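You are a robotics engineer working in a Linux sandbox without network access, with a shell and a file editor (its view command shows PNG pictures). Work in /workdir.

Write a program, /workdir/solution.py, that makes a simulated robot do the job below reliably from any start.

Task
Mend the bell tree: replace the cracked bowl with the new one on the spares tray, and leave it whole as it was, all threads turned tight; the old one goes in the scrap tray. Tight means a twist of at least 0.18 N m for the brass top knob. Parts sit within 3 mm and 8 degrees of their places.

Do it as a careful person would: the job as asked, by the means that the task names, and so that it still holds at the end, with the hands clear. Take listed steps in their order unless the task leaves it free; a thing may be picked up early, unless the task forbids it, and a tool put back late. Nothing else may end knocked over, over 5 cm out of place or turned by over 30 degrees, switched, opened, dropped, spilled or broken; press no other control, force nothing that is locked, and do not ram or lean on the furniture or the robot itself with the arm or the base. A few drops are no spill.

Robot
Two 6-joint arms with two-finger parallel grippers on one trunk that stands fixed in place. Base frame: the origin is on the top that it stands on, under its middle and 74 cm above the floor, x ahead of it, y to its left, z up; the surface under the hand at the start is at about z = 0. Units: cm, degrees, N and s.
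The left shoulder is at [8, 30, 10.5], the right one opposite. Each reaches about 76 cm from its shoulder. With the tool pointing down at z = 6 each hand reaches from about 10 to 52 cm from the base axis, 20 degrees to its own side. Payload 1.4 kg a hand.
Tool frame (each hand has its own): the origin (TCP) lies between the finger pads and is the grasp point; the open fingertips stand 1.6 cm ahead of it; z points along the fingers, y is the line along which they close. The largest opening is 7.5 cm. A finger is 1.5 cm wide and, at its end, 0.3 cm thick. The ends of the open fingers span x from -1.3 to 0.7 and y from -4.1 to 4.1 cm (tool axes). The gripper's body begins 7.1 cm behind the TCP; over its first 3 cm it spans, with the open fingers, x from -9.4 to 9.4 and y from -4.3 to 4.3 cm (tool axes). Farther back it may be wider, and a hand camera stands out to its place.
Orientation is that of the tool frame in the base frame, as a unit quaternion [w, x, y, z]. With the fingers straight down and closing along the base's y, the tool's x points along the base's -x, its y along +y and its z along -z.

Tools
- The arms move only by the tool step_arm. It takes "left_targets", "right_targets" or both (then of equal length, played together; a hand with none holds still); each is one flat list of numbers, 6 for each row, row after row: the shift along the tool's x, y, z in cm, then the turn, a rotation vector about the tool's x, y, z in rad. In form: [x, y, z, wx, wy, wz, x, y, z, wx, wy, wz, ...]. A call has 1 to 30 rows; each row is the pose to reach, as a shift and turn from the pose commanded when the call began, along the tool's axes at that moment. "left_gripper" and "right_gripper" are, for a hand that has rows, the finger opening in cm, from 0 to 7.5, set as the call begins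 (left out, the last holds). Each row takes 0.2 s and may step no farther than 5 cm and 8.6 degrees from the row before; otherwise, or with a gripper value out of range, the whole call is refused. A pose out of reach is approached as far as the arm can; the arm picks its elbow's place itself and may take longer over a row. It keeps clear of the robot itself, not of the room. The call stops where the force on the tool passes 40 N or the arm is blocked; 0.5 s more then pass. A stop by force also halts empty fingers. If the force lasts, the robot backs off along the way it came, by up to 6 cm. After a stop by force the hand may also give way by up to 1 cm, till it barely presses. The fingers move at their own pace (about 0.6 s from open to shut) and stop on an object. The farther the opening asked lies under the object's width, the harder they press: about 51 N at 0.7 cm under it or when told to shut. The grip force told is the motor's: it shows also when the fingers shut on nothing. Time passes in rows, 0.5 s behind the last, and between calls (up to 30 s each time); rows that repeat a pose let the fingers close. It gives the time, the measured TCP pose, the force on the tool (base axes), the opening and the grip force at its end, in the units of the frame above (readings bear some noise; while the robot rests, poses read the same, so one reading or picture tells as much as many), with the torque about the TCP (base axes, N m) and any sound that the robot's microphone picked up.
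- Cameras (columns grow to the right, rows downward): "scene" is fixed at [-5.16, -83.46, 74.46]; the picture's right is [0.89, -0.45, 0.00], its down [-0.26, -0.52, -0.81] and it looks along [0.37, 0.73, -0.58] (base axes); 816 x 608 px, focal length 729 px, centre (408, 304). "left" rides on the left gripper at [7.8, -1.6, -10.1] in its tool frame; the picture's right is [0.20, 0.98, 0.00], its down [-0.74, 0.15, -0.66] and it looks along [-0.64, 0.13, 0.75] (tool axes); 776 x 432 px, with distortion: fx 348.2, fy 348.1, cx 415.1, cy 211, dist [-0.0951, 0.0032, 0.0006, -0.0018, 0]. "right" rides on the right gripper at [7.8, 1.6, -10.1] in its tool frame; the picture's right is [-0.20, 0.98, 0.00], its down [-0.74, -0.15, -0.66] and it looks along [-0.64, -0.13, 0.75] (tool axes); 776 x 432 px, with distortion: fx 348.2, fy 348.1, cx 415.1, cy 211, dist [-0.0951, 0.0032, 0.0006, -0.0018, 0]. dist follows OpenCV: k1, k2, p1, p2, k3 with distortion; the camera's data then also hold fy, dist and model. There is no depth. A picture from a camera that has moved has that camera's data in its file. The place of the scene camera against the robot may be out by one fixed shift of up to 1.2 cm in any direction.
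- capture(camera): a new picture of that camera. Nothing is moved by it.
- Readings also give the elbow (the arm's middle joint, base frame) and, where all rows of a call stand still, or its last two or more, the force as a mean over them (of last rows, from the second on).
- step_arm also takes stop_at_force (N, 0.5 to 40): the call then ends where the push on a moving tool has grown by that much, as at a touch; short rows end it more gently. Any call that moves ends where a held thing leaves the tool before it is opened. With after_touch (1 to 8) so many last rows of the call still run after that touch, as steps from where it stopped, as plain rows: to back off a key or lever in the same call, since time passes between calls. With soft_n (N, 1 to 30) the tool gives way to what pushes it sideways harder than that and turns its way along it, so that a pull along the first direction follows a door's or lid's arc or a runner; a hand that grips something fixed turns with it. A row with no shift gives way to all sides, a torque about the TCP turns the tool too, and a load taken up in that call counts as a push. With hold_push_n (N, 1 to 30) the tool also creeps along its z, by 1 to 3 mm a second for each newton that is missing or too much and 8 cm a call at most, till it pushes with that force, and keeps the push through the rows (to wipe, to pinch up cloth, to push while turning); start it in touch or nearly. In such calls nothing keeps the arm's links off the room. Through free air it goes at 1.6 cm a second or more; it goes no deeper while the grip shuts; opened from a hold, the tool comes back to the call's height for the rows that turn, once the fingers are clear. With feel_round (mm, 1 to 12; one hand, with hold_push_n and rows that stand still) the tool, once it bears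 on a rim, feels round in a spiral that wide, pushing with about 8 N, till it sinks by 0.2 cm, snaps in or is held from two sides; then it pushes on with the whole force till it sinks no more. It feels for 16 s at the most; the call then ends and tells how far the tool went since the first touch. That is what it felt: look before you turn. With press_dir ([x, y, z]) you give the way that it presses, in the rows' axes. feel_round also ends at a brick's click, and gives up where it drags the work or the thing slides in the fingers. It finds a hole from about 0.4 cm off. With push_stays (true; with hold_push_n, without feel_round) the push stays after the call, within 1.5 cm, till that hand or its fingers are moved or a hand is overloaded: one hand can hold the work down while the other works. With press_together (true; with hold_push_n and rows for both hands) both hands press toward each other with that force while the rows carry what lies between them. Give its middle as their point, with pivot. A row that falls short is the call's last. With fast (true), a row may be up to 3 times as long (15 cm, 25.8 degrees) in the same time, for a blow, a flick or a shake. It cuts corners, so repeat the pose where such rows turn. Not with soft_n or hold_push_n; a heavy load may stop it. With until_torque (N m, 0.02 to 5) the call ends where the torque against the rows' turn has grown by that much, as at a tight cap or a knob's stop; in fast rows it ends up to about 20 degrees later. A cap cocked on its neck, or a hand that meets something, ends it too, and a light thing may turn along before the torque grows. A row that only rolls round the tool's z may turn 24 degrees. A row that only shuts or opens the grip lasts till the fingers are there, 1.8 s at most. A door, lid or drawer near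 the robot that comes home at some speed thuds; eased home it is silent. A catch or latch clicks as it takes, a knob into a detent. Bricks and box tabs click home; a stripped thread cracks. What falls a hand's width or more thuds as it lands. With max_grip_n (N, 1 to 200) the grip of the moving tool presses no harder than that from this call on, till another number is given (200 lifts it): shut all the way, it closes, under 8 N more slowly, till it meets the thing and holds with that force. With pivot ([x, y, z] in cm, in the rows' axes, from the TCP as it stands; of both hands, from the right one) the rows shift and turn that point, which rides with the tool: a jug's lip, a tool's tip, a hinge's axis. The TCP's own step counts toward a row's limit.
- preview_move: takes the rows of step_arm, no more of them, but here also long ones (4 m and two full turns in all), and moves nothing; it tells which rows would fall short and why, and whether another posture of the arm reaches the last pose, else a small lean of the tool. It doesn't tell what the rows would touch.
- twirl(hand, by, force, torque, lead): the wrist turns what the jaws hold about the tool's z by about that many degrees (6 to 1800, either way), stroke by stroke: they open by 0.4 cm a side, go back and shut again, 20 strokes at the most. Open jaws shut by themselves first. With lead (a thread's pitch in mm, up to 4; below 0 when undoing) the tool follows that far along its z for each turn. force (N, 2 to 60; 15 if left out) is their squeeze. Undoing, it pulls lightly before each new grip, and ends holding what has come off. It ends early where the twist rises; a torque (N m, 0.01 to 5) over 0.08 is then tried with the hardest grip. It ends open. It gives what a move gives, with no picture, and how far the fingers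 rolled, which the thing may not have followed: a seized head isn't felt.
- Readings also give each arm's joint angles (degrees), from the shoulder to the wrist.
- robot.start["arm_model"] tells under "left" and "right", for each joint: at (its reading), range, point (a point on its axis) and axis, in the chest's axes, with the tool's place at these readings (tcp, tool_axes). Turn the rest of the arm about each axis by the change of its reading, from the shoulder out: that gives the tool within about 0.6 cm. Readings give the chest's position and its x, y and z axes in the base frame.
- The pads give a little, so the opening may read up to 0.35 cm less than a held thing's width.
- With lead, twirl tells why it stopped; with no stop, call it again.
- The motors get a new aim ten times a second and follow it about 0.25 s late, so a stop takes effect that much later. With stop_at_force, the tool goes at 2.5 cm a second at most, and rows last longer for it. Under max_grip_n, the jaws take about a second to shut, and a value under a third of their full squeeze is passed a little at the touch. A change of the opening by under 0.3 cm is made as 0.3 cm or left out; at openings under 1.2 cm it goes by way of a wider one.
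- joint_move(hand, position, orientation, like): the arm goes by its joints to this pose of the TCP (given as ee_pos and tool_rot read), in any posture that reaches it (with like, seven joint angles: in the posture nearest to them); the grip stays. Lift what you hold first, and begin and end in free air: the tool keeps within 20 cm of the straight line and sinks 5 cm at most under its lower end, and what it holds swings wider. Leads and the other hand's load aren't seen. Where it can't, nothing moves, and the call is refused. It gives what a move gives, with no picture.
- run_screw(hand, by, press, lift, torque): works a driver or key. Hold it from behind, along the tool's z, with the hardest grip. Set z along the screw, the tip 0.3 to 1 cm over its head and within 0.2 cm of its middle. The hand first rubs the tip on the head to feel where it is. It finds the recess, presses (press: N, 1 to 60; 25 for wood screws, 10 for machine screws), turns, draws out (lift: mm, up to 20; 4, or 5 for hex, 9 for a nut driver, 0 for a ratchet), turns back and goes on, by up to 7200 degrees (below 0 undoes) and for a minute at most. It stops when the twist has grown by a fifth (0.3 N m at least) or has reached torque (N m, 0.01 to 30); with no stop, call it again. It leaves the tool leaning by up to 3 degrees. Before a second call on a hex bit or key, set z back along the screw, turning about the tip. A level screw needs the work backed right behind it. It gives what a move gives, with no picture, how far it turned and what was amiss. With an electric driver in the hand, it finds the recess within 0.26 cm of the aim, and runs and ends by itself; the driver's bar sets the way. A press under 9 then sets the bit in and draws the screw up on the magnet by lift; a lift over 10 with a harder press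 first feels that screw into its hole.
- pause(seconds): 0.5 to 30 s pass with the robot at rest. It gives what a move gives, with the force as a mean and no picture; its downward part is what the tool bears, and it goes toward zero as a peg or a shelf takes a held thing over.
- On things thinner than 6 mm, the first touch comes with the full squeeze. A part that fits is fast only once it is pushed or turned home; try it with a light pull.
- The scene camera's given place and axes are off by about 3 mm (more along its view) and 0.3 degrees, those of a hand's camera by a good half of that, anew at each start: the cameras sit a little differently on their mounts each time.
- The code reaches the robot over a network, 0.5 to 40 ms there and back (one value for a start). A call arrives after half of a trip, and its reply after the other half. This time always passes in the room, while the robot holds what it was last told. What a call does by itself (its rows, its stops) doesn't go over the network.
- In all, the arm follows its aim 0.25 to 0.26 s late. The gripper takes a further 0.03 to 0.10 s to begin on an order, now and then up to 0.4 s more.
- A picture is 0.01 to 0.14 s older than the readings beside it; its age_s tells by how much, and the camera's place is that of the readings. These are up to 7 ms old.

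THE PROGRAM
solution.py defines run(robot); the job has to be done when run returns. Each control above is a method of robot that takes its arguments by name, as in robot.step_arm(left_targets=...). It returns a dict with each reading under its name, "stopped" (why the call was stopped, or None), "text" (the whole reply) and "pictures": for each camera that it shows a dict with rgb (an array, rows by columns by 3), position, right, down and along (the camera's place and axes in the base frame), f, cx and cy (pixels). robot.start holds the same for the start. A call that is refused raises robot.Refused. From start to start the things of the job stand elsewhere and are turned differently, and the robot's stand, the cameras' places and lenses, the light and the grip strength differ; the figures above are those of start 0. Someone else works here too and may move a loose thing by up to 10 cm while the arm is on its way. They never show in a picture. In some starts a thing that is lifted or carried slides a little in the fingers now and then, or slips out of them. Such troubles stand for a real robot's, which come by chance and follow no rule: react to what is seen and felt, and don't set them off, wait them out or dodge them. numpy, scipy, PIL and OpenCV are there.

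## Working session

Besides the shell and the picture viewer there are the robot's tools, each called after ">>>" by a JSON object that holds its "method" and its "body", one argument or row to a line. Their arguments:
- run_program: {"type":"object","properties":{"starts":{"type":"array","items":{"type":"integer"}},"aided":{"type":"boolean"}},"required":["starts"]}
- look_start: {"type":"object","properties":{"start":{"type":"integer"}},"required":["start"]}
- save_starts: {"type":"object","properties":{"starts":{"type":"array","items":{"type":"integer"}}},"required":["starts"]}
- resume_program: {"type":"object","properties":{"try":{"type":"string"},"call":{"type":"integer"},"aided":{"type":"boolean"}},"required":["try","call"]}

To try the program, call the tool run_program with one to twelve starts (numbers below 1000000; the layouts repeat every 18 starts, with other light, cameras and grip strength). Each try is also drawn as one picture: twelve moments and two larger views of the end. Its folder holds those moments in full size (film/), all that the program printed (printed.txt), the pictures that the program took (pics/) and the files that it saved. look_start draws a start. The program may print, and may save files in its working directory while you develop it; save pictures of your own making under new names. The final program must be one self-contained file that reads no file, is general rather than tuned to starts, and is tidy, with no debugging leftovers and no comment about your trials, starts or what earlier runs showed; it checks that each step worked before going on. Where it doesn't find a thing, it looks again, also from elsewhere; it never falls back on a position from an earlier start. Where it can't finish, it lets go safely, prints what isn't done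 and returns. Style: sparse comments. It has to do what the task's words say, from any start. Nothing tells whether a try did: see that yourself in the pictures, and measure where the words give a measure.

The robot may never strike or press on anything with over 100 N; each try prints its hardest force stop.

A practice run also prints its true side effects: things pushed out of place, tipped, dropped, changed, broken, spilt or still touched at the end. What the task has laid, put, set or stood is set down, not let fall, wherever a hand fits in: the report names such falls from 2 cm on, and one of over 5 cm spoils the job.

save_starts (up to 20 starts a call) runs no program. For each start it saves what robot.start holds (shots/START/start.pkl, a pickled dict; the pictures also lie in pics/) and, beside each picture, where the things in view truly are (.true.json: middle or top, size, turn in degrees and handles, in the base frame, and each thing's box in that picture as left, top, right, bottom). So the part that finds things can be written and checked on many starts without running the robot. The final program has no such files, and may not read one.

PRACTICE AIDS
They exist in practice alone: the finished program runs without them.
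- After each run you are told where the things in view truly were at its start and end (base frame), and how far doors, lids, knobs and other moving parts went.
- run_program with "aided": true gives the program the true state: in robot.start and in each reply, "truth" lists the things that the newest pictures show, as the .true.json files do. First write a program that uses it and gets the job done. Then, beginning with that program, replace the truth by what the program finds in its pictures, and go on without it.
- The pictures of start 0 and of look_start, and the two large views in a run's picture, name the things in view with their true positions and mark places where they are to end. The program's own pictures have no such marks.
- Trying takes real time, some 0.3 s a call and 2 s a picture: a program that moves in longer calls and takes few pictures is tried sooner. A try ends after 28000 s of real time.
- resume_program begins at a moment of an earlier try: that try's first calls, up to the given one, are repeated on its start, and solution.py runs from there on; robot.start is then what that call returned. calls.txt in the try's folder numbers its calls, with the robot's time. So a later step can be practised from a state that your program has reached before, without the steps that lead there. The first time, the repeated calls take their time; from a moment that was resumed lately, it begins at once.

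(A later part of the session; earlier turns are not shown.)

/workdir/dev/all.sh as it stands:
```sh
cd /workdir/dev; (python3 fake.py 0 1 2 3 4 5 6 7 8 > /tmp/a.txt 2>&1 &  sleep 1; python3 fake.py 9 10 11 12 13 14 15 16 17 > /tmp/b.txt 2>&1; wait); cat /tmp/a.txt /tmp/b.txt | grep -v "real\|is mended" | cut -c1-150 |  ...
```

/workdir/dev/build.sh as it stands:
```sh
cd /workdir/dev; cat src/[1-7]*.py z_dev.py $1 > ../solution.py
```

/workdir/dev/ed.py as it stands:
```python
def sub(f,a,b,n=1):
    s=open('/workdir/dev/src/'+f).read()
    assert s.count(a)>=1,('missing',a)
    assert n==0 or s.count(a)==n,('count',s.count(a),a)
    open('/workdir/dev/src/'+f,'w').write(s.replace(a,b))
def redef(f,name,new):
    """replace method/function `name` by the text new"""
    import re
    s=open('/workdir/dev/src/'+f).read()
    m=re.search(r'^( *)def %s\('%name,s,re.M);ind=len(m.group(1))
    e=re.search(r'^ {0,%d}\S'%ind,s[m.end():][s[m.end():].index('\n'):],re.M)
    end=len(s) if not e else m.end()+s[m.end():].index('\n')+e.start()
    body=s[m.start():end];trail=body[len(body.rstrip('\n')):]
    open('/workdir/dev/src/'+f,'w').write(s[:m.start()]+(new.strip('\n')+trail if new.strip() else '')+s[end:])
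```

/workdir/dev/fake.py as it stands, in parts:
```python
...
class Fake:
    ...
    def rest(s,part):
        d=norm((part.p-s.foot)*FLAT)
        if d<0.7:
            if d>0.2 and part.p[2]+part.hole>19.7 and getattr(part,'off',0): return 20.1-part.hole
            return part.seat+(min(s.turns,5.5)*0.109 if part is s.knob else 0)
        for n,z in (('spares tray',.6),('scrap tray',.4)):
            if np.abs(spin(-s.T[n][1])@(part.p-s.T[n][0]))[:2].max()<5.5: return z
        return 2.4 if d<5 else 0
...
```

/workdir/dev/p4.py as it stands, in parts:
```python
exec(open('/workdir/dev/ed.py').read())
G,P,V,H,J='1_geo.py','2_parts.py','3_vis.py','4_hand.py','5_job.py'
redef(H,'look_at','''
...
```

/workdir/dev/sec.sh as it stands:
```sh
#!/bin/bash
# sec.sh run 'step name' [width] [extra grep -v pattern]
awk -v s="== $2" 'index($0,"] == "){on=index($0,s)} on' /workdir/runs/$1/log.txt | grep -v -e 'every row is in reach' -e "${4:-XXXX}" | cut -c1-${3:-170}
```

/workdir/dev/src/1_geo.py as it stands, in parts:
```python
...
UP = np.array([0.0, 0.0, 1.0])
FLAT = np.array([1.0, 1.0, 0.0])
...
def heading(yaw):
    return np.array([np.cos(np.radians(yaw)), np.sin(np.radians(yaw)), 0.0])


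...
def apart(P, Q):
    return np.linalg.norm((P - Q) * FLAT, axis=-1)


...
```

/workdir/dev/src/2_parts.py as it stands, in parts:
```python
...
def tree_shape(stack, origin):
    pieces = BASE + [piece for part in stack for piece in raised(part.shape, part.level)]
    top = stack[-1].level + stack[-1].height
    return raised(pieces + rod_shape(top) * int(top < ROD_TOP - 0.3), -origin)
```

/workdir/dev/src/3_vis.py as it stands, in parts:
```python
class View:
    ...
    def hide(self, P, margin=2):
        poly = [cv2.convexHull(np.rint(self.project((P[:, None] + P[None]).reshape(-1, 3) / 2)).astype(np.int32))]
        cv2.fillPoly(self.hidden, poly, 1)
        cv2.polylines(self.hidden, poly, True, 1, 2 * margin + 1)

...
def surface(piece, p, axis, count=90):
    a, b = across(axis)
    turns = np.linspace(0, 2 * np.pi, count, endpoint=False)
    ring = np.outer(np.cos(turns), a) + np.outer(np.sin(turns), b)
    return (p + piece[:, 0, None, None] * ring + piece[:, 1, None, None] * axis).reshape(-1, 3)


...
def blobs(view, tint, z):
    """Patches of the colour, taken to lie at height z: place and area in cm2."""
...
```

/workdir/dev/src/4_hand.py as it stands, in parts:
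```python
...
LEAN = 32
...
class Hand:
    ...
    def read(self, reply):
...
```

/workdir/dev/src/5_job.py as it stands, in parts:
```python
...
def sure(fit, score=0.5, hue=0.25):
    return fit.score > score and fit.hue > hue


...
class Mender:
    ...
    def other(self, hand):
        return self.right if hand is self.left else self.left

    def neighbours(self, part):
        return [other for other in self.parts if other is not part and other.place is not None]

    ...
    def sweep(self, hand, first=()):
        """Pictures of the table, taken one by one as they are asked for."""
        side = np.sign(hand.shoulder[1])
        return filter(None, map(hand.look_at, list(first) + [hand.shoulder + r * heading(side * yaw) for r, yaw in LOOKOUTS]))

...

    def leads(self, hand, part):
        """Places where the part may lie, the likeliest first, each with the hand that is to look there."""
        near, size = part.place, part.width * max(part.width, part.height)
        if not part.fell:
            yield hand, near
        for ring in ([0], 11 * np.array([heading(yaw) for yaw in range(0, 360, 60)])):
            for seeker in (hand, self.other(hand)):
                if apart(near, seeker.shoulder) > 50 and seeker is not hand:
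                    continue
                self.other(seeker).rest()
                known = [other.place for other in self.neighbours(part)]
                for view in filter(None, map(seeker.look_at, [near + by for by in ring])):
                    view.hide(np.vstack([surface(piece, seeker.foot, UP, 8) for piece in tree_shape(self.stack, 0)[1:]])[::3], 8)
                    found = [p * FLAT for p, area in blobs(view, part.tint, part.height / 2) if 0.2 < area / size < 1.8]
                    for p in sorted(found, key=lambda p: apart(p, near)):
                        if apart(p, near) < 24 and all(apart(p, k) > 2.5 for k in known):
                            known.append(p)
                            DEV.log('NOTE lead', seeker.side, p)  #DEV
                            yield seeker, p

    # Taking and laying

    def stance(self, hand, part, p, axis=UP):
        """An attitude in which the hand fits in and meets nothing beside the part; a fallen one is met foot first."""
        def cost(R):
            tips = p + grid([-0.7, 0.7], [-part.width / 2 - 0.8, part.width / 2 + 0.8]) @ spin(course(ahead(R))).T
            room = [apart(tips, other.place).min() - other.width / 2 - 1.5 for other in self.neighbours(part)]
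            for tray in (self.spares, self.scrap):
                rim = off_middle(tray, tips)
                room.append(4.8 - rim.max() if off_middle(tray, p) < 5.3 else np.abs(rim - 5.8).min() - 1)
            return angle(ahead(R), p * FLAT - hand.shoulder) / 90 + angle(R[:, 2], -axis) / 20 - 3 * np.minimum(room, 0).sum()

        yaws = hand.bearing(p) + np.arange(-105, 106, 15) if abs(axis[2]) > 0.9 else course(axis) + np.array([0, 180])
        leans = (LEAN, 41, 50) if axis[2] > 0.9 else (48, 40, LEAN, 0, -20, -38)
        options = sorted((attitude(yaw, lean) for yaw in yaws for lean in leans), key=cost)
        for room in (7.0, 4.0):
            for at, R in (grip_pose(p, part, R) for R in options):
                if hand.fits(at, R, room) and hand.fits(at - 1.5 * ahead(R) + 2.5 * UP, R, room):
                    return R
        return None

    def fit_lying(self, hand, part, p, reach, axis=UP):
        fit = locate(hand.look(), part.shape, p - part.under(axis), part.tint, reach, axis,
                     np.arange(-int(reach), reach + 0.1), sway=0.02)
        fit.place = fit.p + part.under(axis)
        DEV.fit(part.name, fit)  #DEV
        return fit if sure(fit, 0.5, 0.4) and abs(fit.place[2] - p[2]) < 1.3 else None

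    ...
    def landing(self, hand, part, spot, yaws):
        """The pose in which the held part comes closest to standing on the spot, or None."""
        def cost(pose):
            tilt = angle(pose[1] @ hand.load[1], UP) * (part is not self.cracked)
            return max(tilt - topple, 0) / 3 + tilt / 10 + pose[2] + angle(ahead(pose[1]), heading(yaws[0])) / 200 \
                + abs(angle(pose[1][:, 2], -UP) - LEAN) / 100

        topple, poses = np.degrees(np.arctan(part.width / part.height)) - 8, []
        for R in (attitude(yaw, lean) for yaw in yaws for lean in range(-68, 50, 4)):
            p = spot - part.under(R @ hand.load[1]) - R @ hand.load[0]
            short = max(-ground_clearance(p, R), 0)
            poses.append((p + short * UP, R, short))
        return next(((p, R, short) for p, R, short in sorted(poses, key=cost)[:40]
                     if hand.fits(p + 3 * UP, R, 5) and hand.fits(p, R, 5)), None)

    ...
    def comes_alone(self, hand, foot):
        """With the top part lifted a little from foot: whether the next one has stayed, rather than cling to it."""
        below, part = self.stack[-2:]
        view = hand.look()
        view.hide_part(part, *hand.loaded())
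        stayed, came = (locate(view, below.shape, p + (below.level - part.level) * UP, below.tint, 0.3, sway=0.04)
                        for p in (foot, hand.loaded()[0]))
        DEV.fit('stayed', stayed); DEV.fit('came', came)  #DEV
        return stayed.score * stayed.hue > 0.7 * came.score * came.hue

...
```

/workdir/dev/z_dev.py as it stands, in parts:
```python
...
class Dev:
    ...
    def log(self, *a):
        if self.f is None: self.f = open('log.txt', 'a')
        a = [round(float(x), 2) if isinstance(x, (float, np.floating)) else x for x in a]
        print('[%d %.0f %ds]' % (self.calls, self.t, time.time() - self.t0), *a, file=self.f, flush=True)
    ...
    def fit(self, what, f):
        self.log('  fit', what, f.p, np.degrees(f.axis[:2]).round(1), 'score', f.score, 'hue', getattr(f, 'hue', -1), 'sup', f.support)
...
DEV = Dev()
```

```bash
cd /workdir/runs/014_start43; /workdir/dev/sec.sh 014_start43 'taking off the collar' 200 'preview|shot' | head -70
```

```text
[114 177 558s] == taking off the collar [('bell tr', 12.4, [23.1, 5.8, 10.1], -129.0, 0), ('bowl', 4.8, [30.3, 33.2, 1.5], 22.0, 0), ('bowl', 4.4, [23.1, 5.8, 14.6], -129.0, 0), ('wooden ', 1.5, [23.1
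[116 181 561s]     mv l [19.53 10.39 24.  ] err [ 0.21 -0.21 -0.06] [-0.1  0.  -0.4] F [ 4.3 -3.2  5.8] Tz -0.14 gap 4.03 0.1
[117 181 562s]   shot 21 left taking off the collar
[117 181 562s]   fit tree [23.5   5.68 20.07] [0.6 0.2] score 0.77 hue 0.75 sup 128.44
[118 182 563s]     mv l [23.27  5.95 20.36] err [ 0.1  -0.16 -0.21] [0.2 0.1 0.3] F [ 2.5 -6.   5. ] Tz 0.11 gap 4.73 0.1
[119 182 564s]   shot 22 left taking off the collar
[119 182 565s]   fit tree [23.4   5.79 18.04] [0.7 0.4] score 0.77 hue 0.72 sup 148.29
[120 184 565s]     mv l [23.18  6.07 20.15] err [ 0.07 -0.16 -0.14] [0.4 0.  0.3] F [ 0.8 -1.8  0.7] Tz 0.04 gap 4.73 0.0
[121 184 566s]     mv l [23.18  6.07 20.15] err [ 0.05 -0.07 -0.01] [0.2 0.  0.2] F [-0.5 -1.2  0.3] Tz 0.02 gap 4.73 0.0
[122 186 578s]     mv l [23.18  6.07 20.15] err [ 0.02 -0.07 -0.03] [ 0.2  0.1 -0. ] F [-0.4 -0.4 -0.5] Tz 0.0 gap 2.12 30.4
[123 188 584s]     mv l [23.18  6.07 21.75] err [ 0.01  0.03 -0.19] [0.2 0.1 0.1] F [-1.2  1.8 -3.7] Tz 0.04 gap 2.12 30.1
[124 188 585s]   shot 23 left taking off the collar
[124 188 586s]   fit stayed [23.46  5.66 16.26] [1.1 1.7] score 0.46 hue 0.67 sup 15.91
[124 188 586s]   fit came [23.37  5.82 17.59] [ 1.2 -0.2] score 0.81 hue 0.96 sup 45.96
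[124 188 586s] NOTE clings
[125 189 590s]     mv l [23.18  6.07 20.15] err [ 0.04 -0.   -0.01] [0.4 0.3 0. ] F [ 2.8 -6.5  6.5] Tz 0.09 gap 2.12 29.9
[126 190 593s]     mv l [23.18  6.07 20.15] err [ 0.1   0.09 -0.06] [0.3 0.2 0.2] F [-0.6  0.7  0.1] Tz 0.05 gap 3.33 0.0
[127 192 604s]     mv l [23.18  6.07 20.15] err [ 0.07  0.05 -0.1 ] [0.  0.  0.2] F [-0.6  0.5 -0.4] Tz 0.03 gap 2.12 27.1
[128 193 611s]     mv l [23.18  6.07 21.75] err [ 0.06  0.07 -0.14] [-0.   0.2  0.2] F [-5.7  4.4 -8.2] Tz 0.12 gap 2.12 27.3
[129 193 612s]   shot 24 left taking off the collar
[129 193 612s]   fit stayed [23.19  6.06 16.75] [2.2 3.2] score 0.43 hue 0.66 sup 13.26
[129 193 612s]   fit came [23.42  5.87 17.7 ] [ 1.6 -0.7] score 0.81 hue 0.98 sup 45.83
[129 193 612s] NOTE clings
[130 194 620s]     mv l [23.18  6.07 20.15] err [ 0.01 -0.01 -0.07] [-0.   0.1  0. ] F [ 1.7 -1.4  1.8] Tz 0.0 gap 2.09 29.8
[131 196 624s]     mv l [23.18  6.07 20.15] err [ 0.03  0.03 -0.07] [0.  0.2 0. ] F [-1.1  1.4 -0.7] Tz 0.04 gap 3.39 0.0
[132 198 637s]     mv l [23.18  6.07 20.15] err [ 0.02  0.02 -0.07] [0.  0.2 0. ] F [-0.4  0.7 -0.3] Tz 0.01 gap 2.09 30.5
[133 198 643s]     mv l [23.18  6.07 21.75] err [-0.04  0.03 -0.06] [0.1 0.3 0. ] F [-1.   2.3 -3.9] Tz 0.02 gap 2.09 29.5
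[134 198 644s]   shot 25 left taking off the collar
[134 198 644s]   fit stayed [23.45  6.03 16.52] [-0.9  1.2] score 0.39 hue 0.65 sup 10.05
[134 198 644s]   fit came [23.32  5.84 17.76] [ 1.7 -0.7] score 0.81 hue 0.98 sup 46.33
[134 198 644s] NOTE clings
[135 200 649s]     mv l [23.18  6.07 20.15] err [-0.06 -0.02 -0.02] [0.5 0.5 0.1] F [ 1.9 -2.4  3.4] Tz 0.02 gap 2.06 29.7
[136 201 651s]     mv l [23.18  6.07 20.15] err [-0.05 -0.01 -0.03] [0.6 0.6 0.1] F [ 0.6 -0.5 -0.3] Tz -0.02 gap 3.36 0.0
[137 203 661s]     mv l [23.18  6.07 20.15] err [-0.06 -0.03  0.12] [-0.   0.2  0.1] F [-0.2 -0.2 -0.4] Tz -0.02 gap 2.06 28.4
[138 204 665s]     mv l [23.18  6.07 21.75] err [0.07 0.07 0.  ] [-0.1  0.1  0.3] F [-2.4  2.7 -4.2] Tz 0.06 gap 2.06 28.7
[139 204 666s]   shot 26 left taking off the collar
[139 204 666s]   fit stayed [23.35  5.9  16.15] [ 2.3 -1.6] score 0.78 hue 0.93 sup 54.77
[139 204 666s]   fit came [23.29  5.96 17.87] [ 0.5 -1.7] score 0.41 hue 0.39 sup 10.13
[140 205 669s]     mv l [23.18  6.07 23.41] err [0.03 0.17 0.04] [-0.2  0.   0.2] F [-2.2  5.5 -7.8] Tz -0.05 gap 2.06 28.5
[143 209 673s]     mv l [47.83 24.85  6.11] err [0.31 0.1  0.16] [ 0.2 -0.6  0.2] F [1.8 0.6 2.4] Tz 0.04 gap 2.06 29.0
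[144 209 674s]   shot 27 left taking off the collar
[144 209 674s]   fit held [48.51 24.9   4.01] [-0.8  0.5] score 0.86 hue 0.99 sup 29.58
[146 209 675s] landing [47.82 24.86  2.28] -7.0 32.0 0 0.75
[147 210 677s]     mv l [47.82 24.86  2.28] err [0.1  0.08 0.2 ] [ 0.2 -0.7  0.2] F [ 0.6 -1.1  1.7] Tz 0.06 gap 2.06 29.0
[148 211 678s]     mv l [47.82 24.86  1.98] err [0.07 0.2  0.22] [ 0.2 -0.6  0.2] F [ 5.  -1.6  0. ] Tz 0.12 gap 2.06 28.5
[149 212 679s]     mv l [47.82 24.86  1.68] err [0.11 0.06 0.35] [ 0.1 -0.8  0.1] F [1.2 0.5 1.8] Tz 0.04 gap 2.06 28.5
[150 213 680s]     mv l [47.93 24.92  2.03] err [-0.04  0.08 -0.02] [0.2 0.  0.1] F [-1.5  0.2 -0.2] Tz 0.02 gap 3.54 0.0
[151 214 681s]     mv l [47.93 24.92  5.53] err [ 0.01  0.06 -0.53] [0.4 0.5 0. ] F [ 0.7 -0.4 -1.5] Tz 0.04 gap 3.54 0.2
[152 214 682s]   shot 28 left taking off the collar
[152 214 682s]   fit the collar [48.27 24.98 -0.19] [0.5 0. ] score 0.86 hue 1.0 sup 37.78
```

```bash
cd /workdir/dev; ./sec.sh 015_start46 'taking off the knob' 260 'preview|shot' | tail -60
```

```text
[147 214 727s]   fit tree [19.26  9.33 18.95] [-0.  -0.2] score 0.74 hue 0.73 sup 186.43
[149 216 728s]     mv r [14.47 -4.88 18.  ] err [ 0.31 -0.14  0.15] [-0.9  0.2 -1. ] F [-1.3  4.5  5. ] Tz -0.14 gap 7.49 0.0
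[150 216 729s]   shot 30 right taking off the knob
[150 216 729s]   fit tree [19.32  9.36 19.04] [-0.  -0.4] score 0.76 hue 0.72 sup 191.98
[150 216 729s]   fit seated [19.31  9.32 19.7 ] [-1.5 -2.9] score 0.8 hue 0.95 sup 28.04
[150 216 729s] seat off the knob 0.66 0.8 0.95
[152 218 731s]     mv l [17.83 13.04 24.  ] err [ 0.18 -0.24 -0.04] [-0.4 -0.2 -0.1] F [ 2.5 -0.4  2.1] Tz -0.07 gap 4.37 0.0
[153 218 731s] anchor [ 0.    0.01 -0.01]
[154 218 732s]   shot 31 left taking off the knob
[154 218 733s]   fit tree [20.09  8.52 20.13] [0.8 0.4] score 0.75 hue 0.87 sup 123.86
[156 220 734s]     mv l [15.86 12.77 24.  ] err [-0.02 -0.24 -0.03] [-0.2 -0.1 -0.1] F [ 0.6 -0.8  1.5] Tz -0.04 gap 4.37 0.1
[157 220 735s]   shot 32 left taking off the knob
[157 220 735s]   fit tree [20.15  8.51 20.1 ] [0.8 0.6] score 0.75 hue 0.88 sup 142.57
[158 221 737s]     mv l [19.9   8.76 21.64] err [ 0.16  0.1  -0.05] [ 0.3 -0.2  0.3] F [ 0.7 -1.6  3.9] Tz 0.03 gap 5.16 0.0
[159 221 737s]   shot 33 left taking off the knob
[159 221 738s]   fit tree [20.15  8.62 19.62] [0.6 0.7] score 0.77 hue 0.88 sup 149.09
[160 222 738s]     mv l [19.9   8.86 21.4 ] err [ 0.11  0.08 -0.06] [ 0.3 -0.2  0.3] F [-1.2 -5.3  6.3] Tz 0.13 gap 5.16 0.1
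[161 223 739s]     mv l [19.9   8.86 21.4 ] err [ 0.04  0.01 -0.07] [ 0.3 -0.2  0.1] F [ 0.4  0.7 -1. ] Tz -0.04 gap 5.16 0.1
[164 225 741s]     mv l [20.28  8.94 21.4 ] err [-0.2 -0.1 -0. ] [ 0.2 -0.2  0.1] F [ 2.7 -1.9  2.7] Tz 0.12 gap 4.15 0.1
[165 228 769s]     mv l [19.8   8.63 22.1 ] err [-0.74 -0.67 -0.62] [-0.8  2.2 -2.2] F [-1.9  0.7 -5.6] Tz -0.13 gap 2.42 57.1
[165 228 769s] undo 0 0.08 [('bell tr', 12.4, [18.6, 8.1, 10.1], 5.0, 0), ('brass t', 2.5, [18.7, 8.1, 20.8], -44.0, 0)]
[166 230 778s]     mv l [20.28  8.94 21.4 ] err [-0.07  0.07 -0.04] [-0.3 -0.1 -0.1] F [-4.1  0.8 -5.4] Tz 0.11 gap 4.22 0.0
[167 234 811s]     mv l [19.8   8.63 22.1 ] err [-2.44 -0.59 -0.48] [-1.7  6.6 -2.6] F [-6.4  1.2 -2. ] Tz -0.07 gap 2.09 27.6
[167 234 811s] undo 0.31 0.26 [('bell tr', 12.4, [18.7, 8.1, 10.1], 5.0, 0), ('brass t', 2.5, [18.8, 8.1, 20.8], -23.0, 1)]
[167 234 811s] NOTE lost ['  File "solution.py", line 1362, in unscrew']
[168 236 814s]     mv l [17.36  8.04 21.55] err [-0.04 -0.02  0.03] [0.2 0.2 0. ] F [ 0.5  0.6 -0.9] Tz -0.02 gap 4.37 0.1
[169 237 816s]     mv l [17.36  8.04 24.  ] err [ 0.03 -0.06  0.04] [ 0.5 -0.2  0.2] F [ 0.9 -2.7  2.4] Tz 0.07 gap 4.37 0.0
[170 237 817s]   shot 34 right taking off the knob
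[170 237 817s]   fit tree [18.28  8.44 19.01] [ 0.  -0.3] score 0.76 hue 0.74 sup 194.52
[172 238 818s]     mv r [13.72 -5.85 18.  ] err [0.39 0.01 0.33] [-0.2 -0.2 -1.2] F [-1.7 -1.  -1. ] Tz -0.11 gap 7.49 0.1
[173 238 819s]   shot 35 right taking off the knob
[173 238 819s]   fit tree [18.22  8.43 18.99] [ 0.1 -0.3] score 0.76 hue 0.72 sup 188.03
[173 238 819s]   fit seated [18.04  8.12 19.58] [ 0.  -1.5] score 0.75 hue 0.86 sup 25.33
[173 238 819s] seat off the knob 0.58 0.75 0.86
[175 240 820s]     mv l [15.86 12.77 24.  ] err [ 0.15 -0.23  0.15] [-0.3 -0.5  0.3] F [-1.5 -4.6  3.5] Tz 0.14 gap 4.37 0.0
[176 240 821s]   shot 36 left taking off the knob
[176 240 821s]   fit tree [19.23  7.62 20.13] [ 1.3 -0.1] score 0.73 hue 0.89 sup 123.29
[178 241 822s]     mv l [14.94 11.82 24.  ] err [ 0.   -0.02 -0.01] [-0.2  0.1 -0.2] F [ 1.2  1.9 -1.8] Tz -0.1 gap 4.37 0.1
[179 241 823s]   shot 37 left taking off the knob
[179 241 823s]   fit tree [19.13  7.61 20.21] [0.9 0.5] score 0.71 hue 0.88 sup 130.72
[180 242 825s]     mv l [18.88  7.86 21.56] err [ 0.16 -0.04 -0.04] [0.5 0.1 0.3] F [ 0.  -3.1  3.5] Tz 0.08 gap 5.18 0.2
[181 242 825s]   shot 38 left taking off the knob
[181 242 826s]   fit tree [19.08  7.76 19.66] [0.9 0.3] score 0.71 hue 0.89 sup 133.04
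[182 243 827s]     mv l [18.83  8.   21.44] err [ 0.1   0.04 -0.04] [0.2 0.  0.2] F [-0.4 -1.6  1.8] Tz 0.07 gap 5.18 0.0
[185 245 828s]     mv l [19.23  8.08 21.44] err [-0.04  0.02 -0.06] [ 0.  -0.1  0. ] F [ 2.3 -2.3  0.2] Tz 0.11 gap 4.22 0.0
[186 248 849s]     mv l [18.73  7.78 22.14] err [-0.12  0.12 -0.17] [-0.2  0.6 -0.2] F [ 0.7  1.6 -3.3] Tz -0.03 gap 2.45 57.1
[186 248 849s] undo 0 0.6 [('bell tr', 12.4, [18.6, 8.1, 10.1], 5.0, 0), ('brass t', 2.5, [18.6, 8.1, 21.4], 96.0, 1)]
[187 250 850s]     mv l [18.73  7.78 22.64] err [-0.09  0.04 -0.17] [-0.2  0.6 -0.2] F [ 0.4  1.3 -2.6] Tz -0.03 gap 2.45 57.2
[187 250 850s] rise 1.1
[188 252 853s]     mv l [18.9   8.06 22.64] err [-0.01  0.17 -0.21] [ 0.6  0.4 -0. ] F [-4.2  1.2 -5.7] Tz 0.19 gap 2.45 56.7
[191 258 861s]     mv l [18.28 53.07  5.78] err [-0.22 -0.26 -0.04] [-0.6  0.3 -0.2] F [4.3 3.8 1.5] Tz 0.0 gap 2.45 57.5
[192 258 862s]   shot 39 left taking off the knob
[192 258 862s]   fit held [18.31 53.3   3.96] [-0.8 -2.6] score 0.73 hue 0.97 sup 33.28
[194 258 862s] landing [18.22 52.98  1.74] 62.0 28.0 0 0.79
[195 259 864s]     mv l [18.22 52.98  1.74] err [-0.15 -0.12  0.22] [-0.3  0.2  0. ] F [-0.5 -0.8  4.4] Tz -0.02 gap 2.45 56.5
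[196 260 865s]     mv l [18.22 52.98  1.44] err [-0.12 -0.13  0.51] [-0.2  0.1 -0.1] F [-1.1 -1.4  7.3] Tz 0.03 gap 2.45 56.5
[197 261 866s]     mv l [18.11 52.85  1.95] err [ 0.1  -0.07  0.09] [-0.3 -0.3 -0.2] F [1.1 1.9 0.9] Tz -0.01 gap 3.96 0.2
[198 263 867s]     mv l [18.11 52.85  5.45] err [ 0.1  -0.16 -0.14] [-0.1 -0.2 -0.1] F [-0.4  1.8 -2.5] Tz -0.05 gap 3.96 0.1
[199 263 868s]   shot 40 left taking off the knob
[199 263 868s]   fit the knob [18.34 53.28  0.03] [ 1.2 -1.1] score 0.73 hue 0.96 sup 44.86
```

```bash
cd /workdir/dev; cat > p5.py <<'EOF'
exec(open('/workdir/dev/ed.py').read())
sub('5_job.py', "return stayed.score * stayed.hue > 0.7 * came.score * came.hue", "return stayed.score * (0.3 + stayed.hue) > 0.7 * came.score * (0.3 + came.hue)")
sub('5_job.py', "    return fit.score > score and fit.hue > hue\n", "    return fit.score > score and fit.hue > (0.07 if fit.score > 0.7 else hue)\n")
sub('5_job.py', "sure(fit, 0.5, 0.4) and abs", "sure(fit, 0.5, 0.3) and abs")
sub('5_job.py', "(48, 40, LEAN, 0, -20, -38)", "(48, 40, LEAN, 0, -20)")
sub('5_job.py', "range(-68, 50, 4)", "range(-24, 50, 4)")
redef('5_job.py', 'leads', '''
    def leads(self, hand, part):
        """Places where the part may lie, the likeliest first, each with the hand that is to look there."""
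        near, size = part.place, part.width * max(part.width, part.height)
        if not part.fell:
            yield hand, near
        for points in ([near], [near + 11 * heading(yaw) for yaw in range(0, 360, 60)], None)[:2 + part.fell]:
            for seeker in (hand, self.other(hand)):
                if points and apart(near, seeker.shoulder) > 50 and seeker is not hand:
                    continue
                self.other(seeker).rest()
                known = [other.place for other in self.neighbours(part)]
                for view in filter(None, map(seeker.look_at, points)) if points else self.sweep(seeker):
                    view.hide(np.vstack([surface(piece, seeker.foot, UP, 8) for piece in tree_shape(self.stack, 0)[1:]])[::3], 8)
                    found = [p * FLAT for p, area in blobs(view, part.tint, part.height / 2) if 0.2 < area / size < 1.8]
                    for p in sorted(found, key=lambda p: apart(p, near)):
                        if apart(p, view.C) < 35 and apart(p, seeker.foot) > 3.5 and all(apart(p, k) > 2.5 for k in known):
                            known.append(p)
                            DEV.log('NOTE lead', seeker.side, p)  #DEV
                            yield seeker, p
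''')
EOF
python3 p5.py; grep -h "NOTE lead" ../runs/01[2-6]_*/log.txt | head -60; grep -l "cannot get to" ../runs/*/log.txt
```

```text
[116 195 595s] NOTE lead left [24.01 15.08  0.  ]
[145 230 635s] NOTE lead right [24.16 15.11  0.  ]
[400 452 1163s] NOTE lead left [29.48 32.4   0.  ]
[461 506 1230s] NOTE lead left [41.76 23.49  0.  ]
[497 539 1267s] NOTE lead left [39.04 22.47  0.  ]
[508 546 1276s] NOTE lead left [39.72 22.99  0.  ]
[527 561 1293s] NOTE lead left [39.03 22.5   0.  ]
[557 594 1333s] NOTE lead left [40.48 26.38  0.  ]
[588 628 1429s] NOTE lead left [40.46 25.59  0.  ]
[619 662 1467s] NOTE lead left [39.39 21.75  0.  ]
[771 809 1646s] NOTE lead left [24.03 18.99  0.  ]
[832 863 1711s] NOTE lead left [38.18 40.93  0.  ]
[892 915 1769s] NOTE lead left [17.68 52.38  0.  ]
[283 359 937s] NOTE lead right [23.29 -2.36  0.  ]
[300 372 954s] NOTE lead right [23.16 -2.35  0.  ]
[317 384 967s] NOTE lead right [23.18 -2.36  0.  ]
[334 397 982s] NOTE lead right [23.22 -2.37  0.  ]
[351 410 998s] NOTE lead right [23.15 -2.48  0.  ]
[368 423 1012s] NOTE lead right [23.14 -2.45  0.  ]
[385 435 1029s] NOTE lead right [23.11 -2.43  0.  ]
[402 448 1044s] NOTE lead right [23.22 -2.43  0.  ]
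[456 496 1098s] NOTE lead left [34.8  28.69  0.  ]
[519 554 1168s] NOTE lead left [27.69 39.9   0.  ]
[550 584 1204s] NOTE lead left [28.22 44.61  0.  ]
[729 751 1435s] NOTE lead left [48.13 24.94  0.  ]
[789 808 1499s] NOTE lead left [ 9.15 55.24  0.  ]
[299 373 990s] NOTE lead right [34.56 14.11  0.  ]
[117 197 635s] NOTE lead right [18.95 -0.04  0.  ]
[143 230 674s] NOTE lead right [18.71 -0.17  0.  ]
[213 287 791s] NOTE lead left [20.53 -8.33  0.  ]
[228 309 814s] NOTE lead right [10.61 32.58  0.  ]
[270 340 866s] NOTE lead left [18.82 -8.49  0.  ]
[285 357 885s] NOTE lead left [10.69 32.95  0.  ]
[302 378 907s] NOTE lead right [10.62 33.06  0.  ]
[336 397 944s] NOTE lead right [23.68 -4.97  0.  ]
[314 373 967s] NOTE lead right [43.9  -9.89  0.  ]
[369 416 1015s] NOTE lead left [36.33 29.61  0.  ]
[432 470 1087s] NOTE lead left [29.32 42.24  0.  ]
[465 498 1122s] NOTE lead left [28.1  46.14  0.  ]
[496 529 1158s] NOTE lead left [28.72 44.25  0.  ]
[658 664 1373s] NOTE lead left [16.02 55.05  0.  ]
[719 717 1437s] NOTE lead left [47.01 35.7   0.  ]
[740 734 1456s] NOTE lead left [49.12 27.74  0.  ]
[314 379 942s] NOTE lead left [18.06 19.15  0.  ]
[383 437 1024s] NOTE lead left [32.24 32.39  0.  ]
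[435 480 1092s] NOTE lead left [42.79 28.68  0.  ]
[523 563 1205s] NOTE lead left [29.6   8.25  0.  ]
[554 593 1242s] NOTE lead left [40.43 29.99  0.  ]
[584 618 1271s] NOTE lead left [41.4  31.23  0.  ]
[614 643 1305s] NOTE lead left [40.27 30.41  0.  ]
[645 669 1338s] NOTE lead left [40.4  30.28  0.  ]
[675 694 1370s] NOTE lead left [40.05 28.62  0.  ]
[704 719 1399s] NOTE lead left [41.02 28.38  0.  ]
[734 744 1426s] NOTE lead left [41.22 29.38  0.  ]
[763 768 1455s] NOTE lead left [40.47 30.17  0.  ]
[120 191 577s] NOTE lead right [ 9.8  18.63  0.  ]
[189 225 623s] NOTE lead left [ 8.59 18.72  0.  ]
[226 249 655s] NOTE lead right [23.25  7.41  0.  ]
[229 252 661s] NOTE lead right [ 9.82 18.17  0.  ]
[294 351 899s] NOTE lead right [44.24 -7.92  0.  ]
../runs/007_start14/log.txt
../runs/012_start27/log.txt
../runs/012_start28/log.txt
../runs/012_start30/log.txt
../runs/015_start48/log.txt
```

```bash
cd /workdir/dev; ./sec.sh 015_start48 'scrapping the cracked bowl' 220 'shot' | tail -42
```

```text
[290 364 980s]     mv r [25.65 -1.78 24.48] err [-0.02  0.03 -0.23] [-0.5  0.5  0.3] F [2.3 5.7 4.9] Tz -0.02 gap 4.71 26.9
[291 365 981s]     mv r [25.65 -1.78 24.48] err [-0.   -0.01 -0.24] [-0.6  0.5  0.1] F [-0.5  0.7 -0.7] Tz -0.02 gap 5.62 0.2 heard: thud
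[292 368 983s]     mv r [25.65 -1.78 24.48] err [-0.   -0.01 -0.24] [-0.6  0.5  0.1] F [-0.6  0.2 -0.9] Tz -0.03 gap 5.62 0.2
[294 368 985s] NOTE inject carry 9 [('bowl', 4.8, [29.3, 36.0, 1.5], 11.0, 0), ('bowl', 4.4, [40.2, 29.6, 0.9], -24.0, 0), ('bowl', 4.0, [17.2, 53.9, 0.9], 41.0, 0), ('cracked', 4.8, [35.1, 16.2, 0.9], -82.0, 0)]
[294 368 985s] NOTE lost ['  File "solution.py", line 685, in travel']
[295 369 986s]     mv r [25.65 -1.79 24.25] err [0.   0.08 0.15] [ 0.4 -0.3  0.1] F [0.8 0.7 0.5] Tz 0.07 gap 6.61 0.0
[295 369 986s] NOTE fell bowl 4
[296 371 987s]     mv l [32.99 30.   18.  ] err [-0.08 -0.09 -0.08] [-0.1  0.1 -0.3] F [-6.5 -1.3 -7.2] Tz 0.03 gap 7.49 0.1
[298 373 989s]     mv r [20.22 -9.59 15.  ] err [0.12 0.24 0.26] [ 0.5 -0.3 -0. ] F [2.  6.9 5.5] Tz -0.08 gap 6.61 0.1
[299 373 990s] NOTE lead right [34.56 14.11  0.  ]
[301 375 992s]     mv r [33.92  1.62 15.  ] err [0.02 0.2  0.13] [ 0.3 -0.3 -0.5] F [8.1 8.5 5.3] Tz -0.04 gap 6.61 0.1
[306 381 998s]     mv r [34.46 12.26  5.31] err [0.03 0.34 0.25] [ 0.4 -0.3 -0.3] F [3.2 4.7 2.4] Tz -0.07 gap 7.49 0.1
[307 381 999s] NOTE lies [-0.   -0.02  1.  ] [('bowl', 4.8, [29.3, 36.0, 1.5], 11.0, 0), ('bowl', 4.4, [40.2, 29.6, 0.9], -24.0, 0), ('cracked', 4.8, [35.1, 16.2, 0.9], -82.0, 0)]
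[311 382 1000s]     mv r [34.46 12.26  5.31] err [0.02 0.34 0.28] [ 0.4 -0.3 -0.3] F [1.8 3.  1.1] Tz -0.03 gap 7.49 0.1
[312 382 1002s]   fit bowl 4 [35.37 15.5   0.01] [-0.4 -1.1] score 0.79 hue 0.62 sup 54.51
[315 383 1003s]     mv r [34.8  13.74  5.31] err [0.17 0.06 0.71] [ 0.7 -0.2 -0.2] F [-4.5 -7.4 -2.5] Tz 0.08 gap 7.49 0.0
[316 383 1004s]   fit bowl 4 [35.18 15.56 -0.02] [-0.5 -0.6] score 0.81 hue 0.67 sup 61.18
[317 385 1014s]     mv r [35.07 15.23  2.41] err [0.42 0.15 1.05] [ 1.1 -0.3 -0.2] F [-5.7 -8.2 -0.2] Tz -0.04 gap 6.61 0.0
[318 385 1015s]   fit bowl 4 [35.28 15.39  0.01] [-0.4 -0.8] score 0.76 hue 0.62 sup 65.18
[319 386 1033s]     mv r [35.17 15.06  1.84] err [0.24 0.29 0.9 ] [ 1.1 -0.3 -0.2] F [-3.  -5.   1.5] Tz -0.03 gap 6.61 0.1
[320 386 1049s]     mv r [35.17 15.06  1.84] err [0.07 0.09 0.16] [ 0.8 -0.2 -0.1] F [5.5 9.2 3.4] Tz -0.02 gap 6.61 0.1
[321 387 1066s]     mv r [35.17 15.06  1.84] err [0.03 0.09 0.11] [ 0.8 -0.2 -0.1] F [2.8 3.  1.8] Tz -0.02 gap 6.61 0.1
[322 389 1091s]     mv r [35.17 15.06  1.84] err [0.05 0.03 0.07] [ 0.9 -0.5 -0.1] F [-1.8 -2.4  0.2] Tz -0.01 gap 4.6 27.1
[323 390 1093s]     mv r [35.17 15.06  5.34] err [-0.17 -0.33 -1.05] [-0.5  0.4 -0.1] F [-0.5 -1.1 -4.6] Tz 0.0 gap 4.6 26.9
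[325 390 1094s] Traceback (most recent call last):
  File "solution.py", line 1480, in run
    step(*args)
    ~~~~^^^^^^^
  File "solution.py", line 1441, in transfer
    return deliver(hand, part)
  File "solution.py", line 1085, in discard
    hand.travel(*grip_pose(spot + 4 * UP - 1.5 * ahead(R), part, R))
    ~~~~~~~~~~~^^^^^^^^^^^^^^^^^^^^^^^^^^^^^^^^^^^^^^^^^^^^^^^^^^^^^
  File "solution.py", line 680, in travel
    if self.follow(self.route(p, R), **options):
       ~~~~~~~~~~~^^^^^^^^^^^^^^^^^^^^^^^^^^^^^
  File "solution.py", line 1587, in follow
    return _follow(self, stops, **o)
  File "solution.py", line 592, in follow
    raise Trouble('the %s hand cannot get to %s' % (self.side, np.round(stops[-1][0], 1)))
<run_path>.Trouble: the right hand cannot get to [ 27.6 -11.1   6.2]
```

```bash
cd /workdir/dev; bash all.sh 2>&1 | tail -22 | cut -c1-200; bash build.sh; ls STOP; cat summ.py
```

```text
  t 530 calls 513 pics 114 turns 0.0 scrap [-0.2 -0.1  0.4] bad [('the knob', array([22.4,  8.9, 18.8]))]
start 11
   fall spacer 5 0.4
  t 542 calls 521 pics 115 turns 0.0 scrap [-0.1 -0.1  0.4] bad []
start 12
   fall spacer 5 0.4
   fall the collar 0.4
  t 538 calls 519 pics 114 turns 0.0 scrap [-0.2 -0.1  0.4] bad [('the knob', array([20. ,  8.6, 18.8]))]
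start 13
   fall spacer 5 0.4
  t 528 calls 504 pics 115 turns 0.0 scrap [-0.1 -0.1  0.4] bad [('the knob', array([19.4,  0.2, 18.8]))]
start 14
   fall spacer 5 0.4
  t 538 calls 509 pics 113 turns 0.0 scrap [-0.1 -0.1  0.4] bad [('the knob', array([23.3, 13.8, 18.8]))]
start 15
   fall spacer 5 0.4
  t 525 calls 501 pics 114 turns 0.0 scrap [-0.2 -0.1  0.4] bad [('the knob', array([24.5,  7.2, 18.8]))]
start 16
  t 536 calls 512 pics 115 turns 0.0 scrap [-0.1 -0.1  0.4] bad [('the knob', array([22.7, -5.2, 18.8]))]
start 17
   fall spacer 5 0.4
  t 522 calls 509 pics 117 turns 0.0 scrap [-0.2 -0.1  0.4] bad [('the knob', array([24.2,  7.2, 18.8]))]
import re,sys,glob
for d in sorted(glob.glob('/workdir/runs/%s*'%sys.argv[1]),key=lambda d:int(d.split('start')[1])):
    out=[];cur=None
    for l in open(d+'/log.txt'):
        m=re.match(r'\[(\d+) (\d+) (\d+)s\] +(.*)',l)
        if not m: continue
        t=m.group(4)
        if t.startswith('=='):
            name=t[3:].split(' [')[0].replace('taking off ','-').replace('putting on ','+').replace('the ','').replace(' ','')[:9]
            cur=[name+'@'+m.group(2)];out.append(cur)
        elif cur is None: continue
        elif t.startswith('hole'): 
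            if cur[-1][0]=='h' and set(cur[-1])=={'h'}: cur[-1]+='h'
            else: cur.append('h')
        elif t.startswith('stir'): cur.append('s(%s)'%','.join(t.split()[1:3]))
        elif t.startswith('over seat'): cur.append('o'+t.split()[2])
        elif t.startswith('NOTE'): cur.append('<'+t[5:45]+'>')
        elif 'heard' in t or 'stopped' in t or 'out of reach' in t and 'preview' not in t: cur.append('!%s:%s!'%(m.group(1),t.split(' gap ')[-1][9:70]))
    print(d.split('/')[-1],' | '.join(' '.join(c) for c in out))ls: cannot access 'STOP': No such file or directory
```

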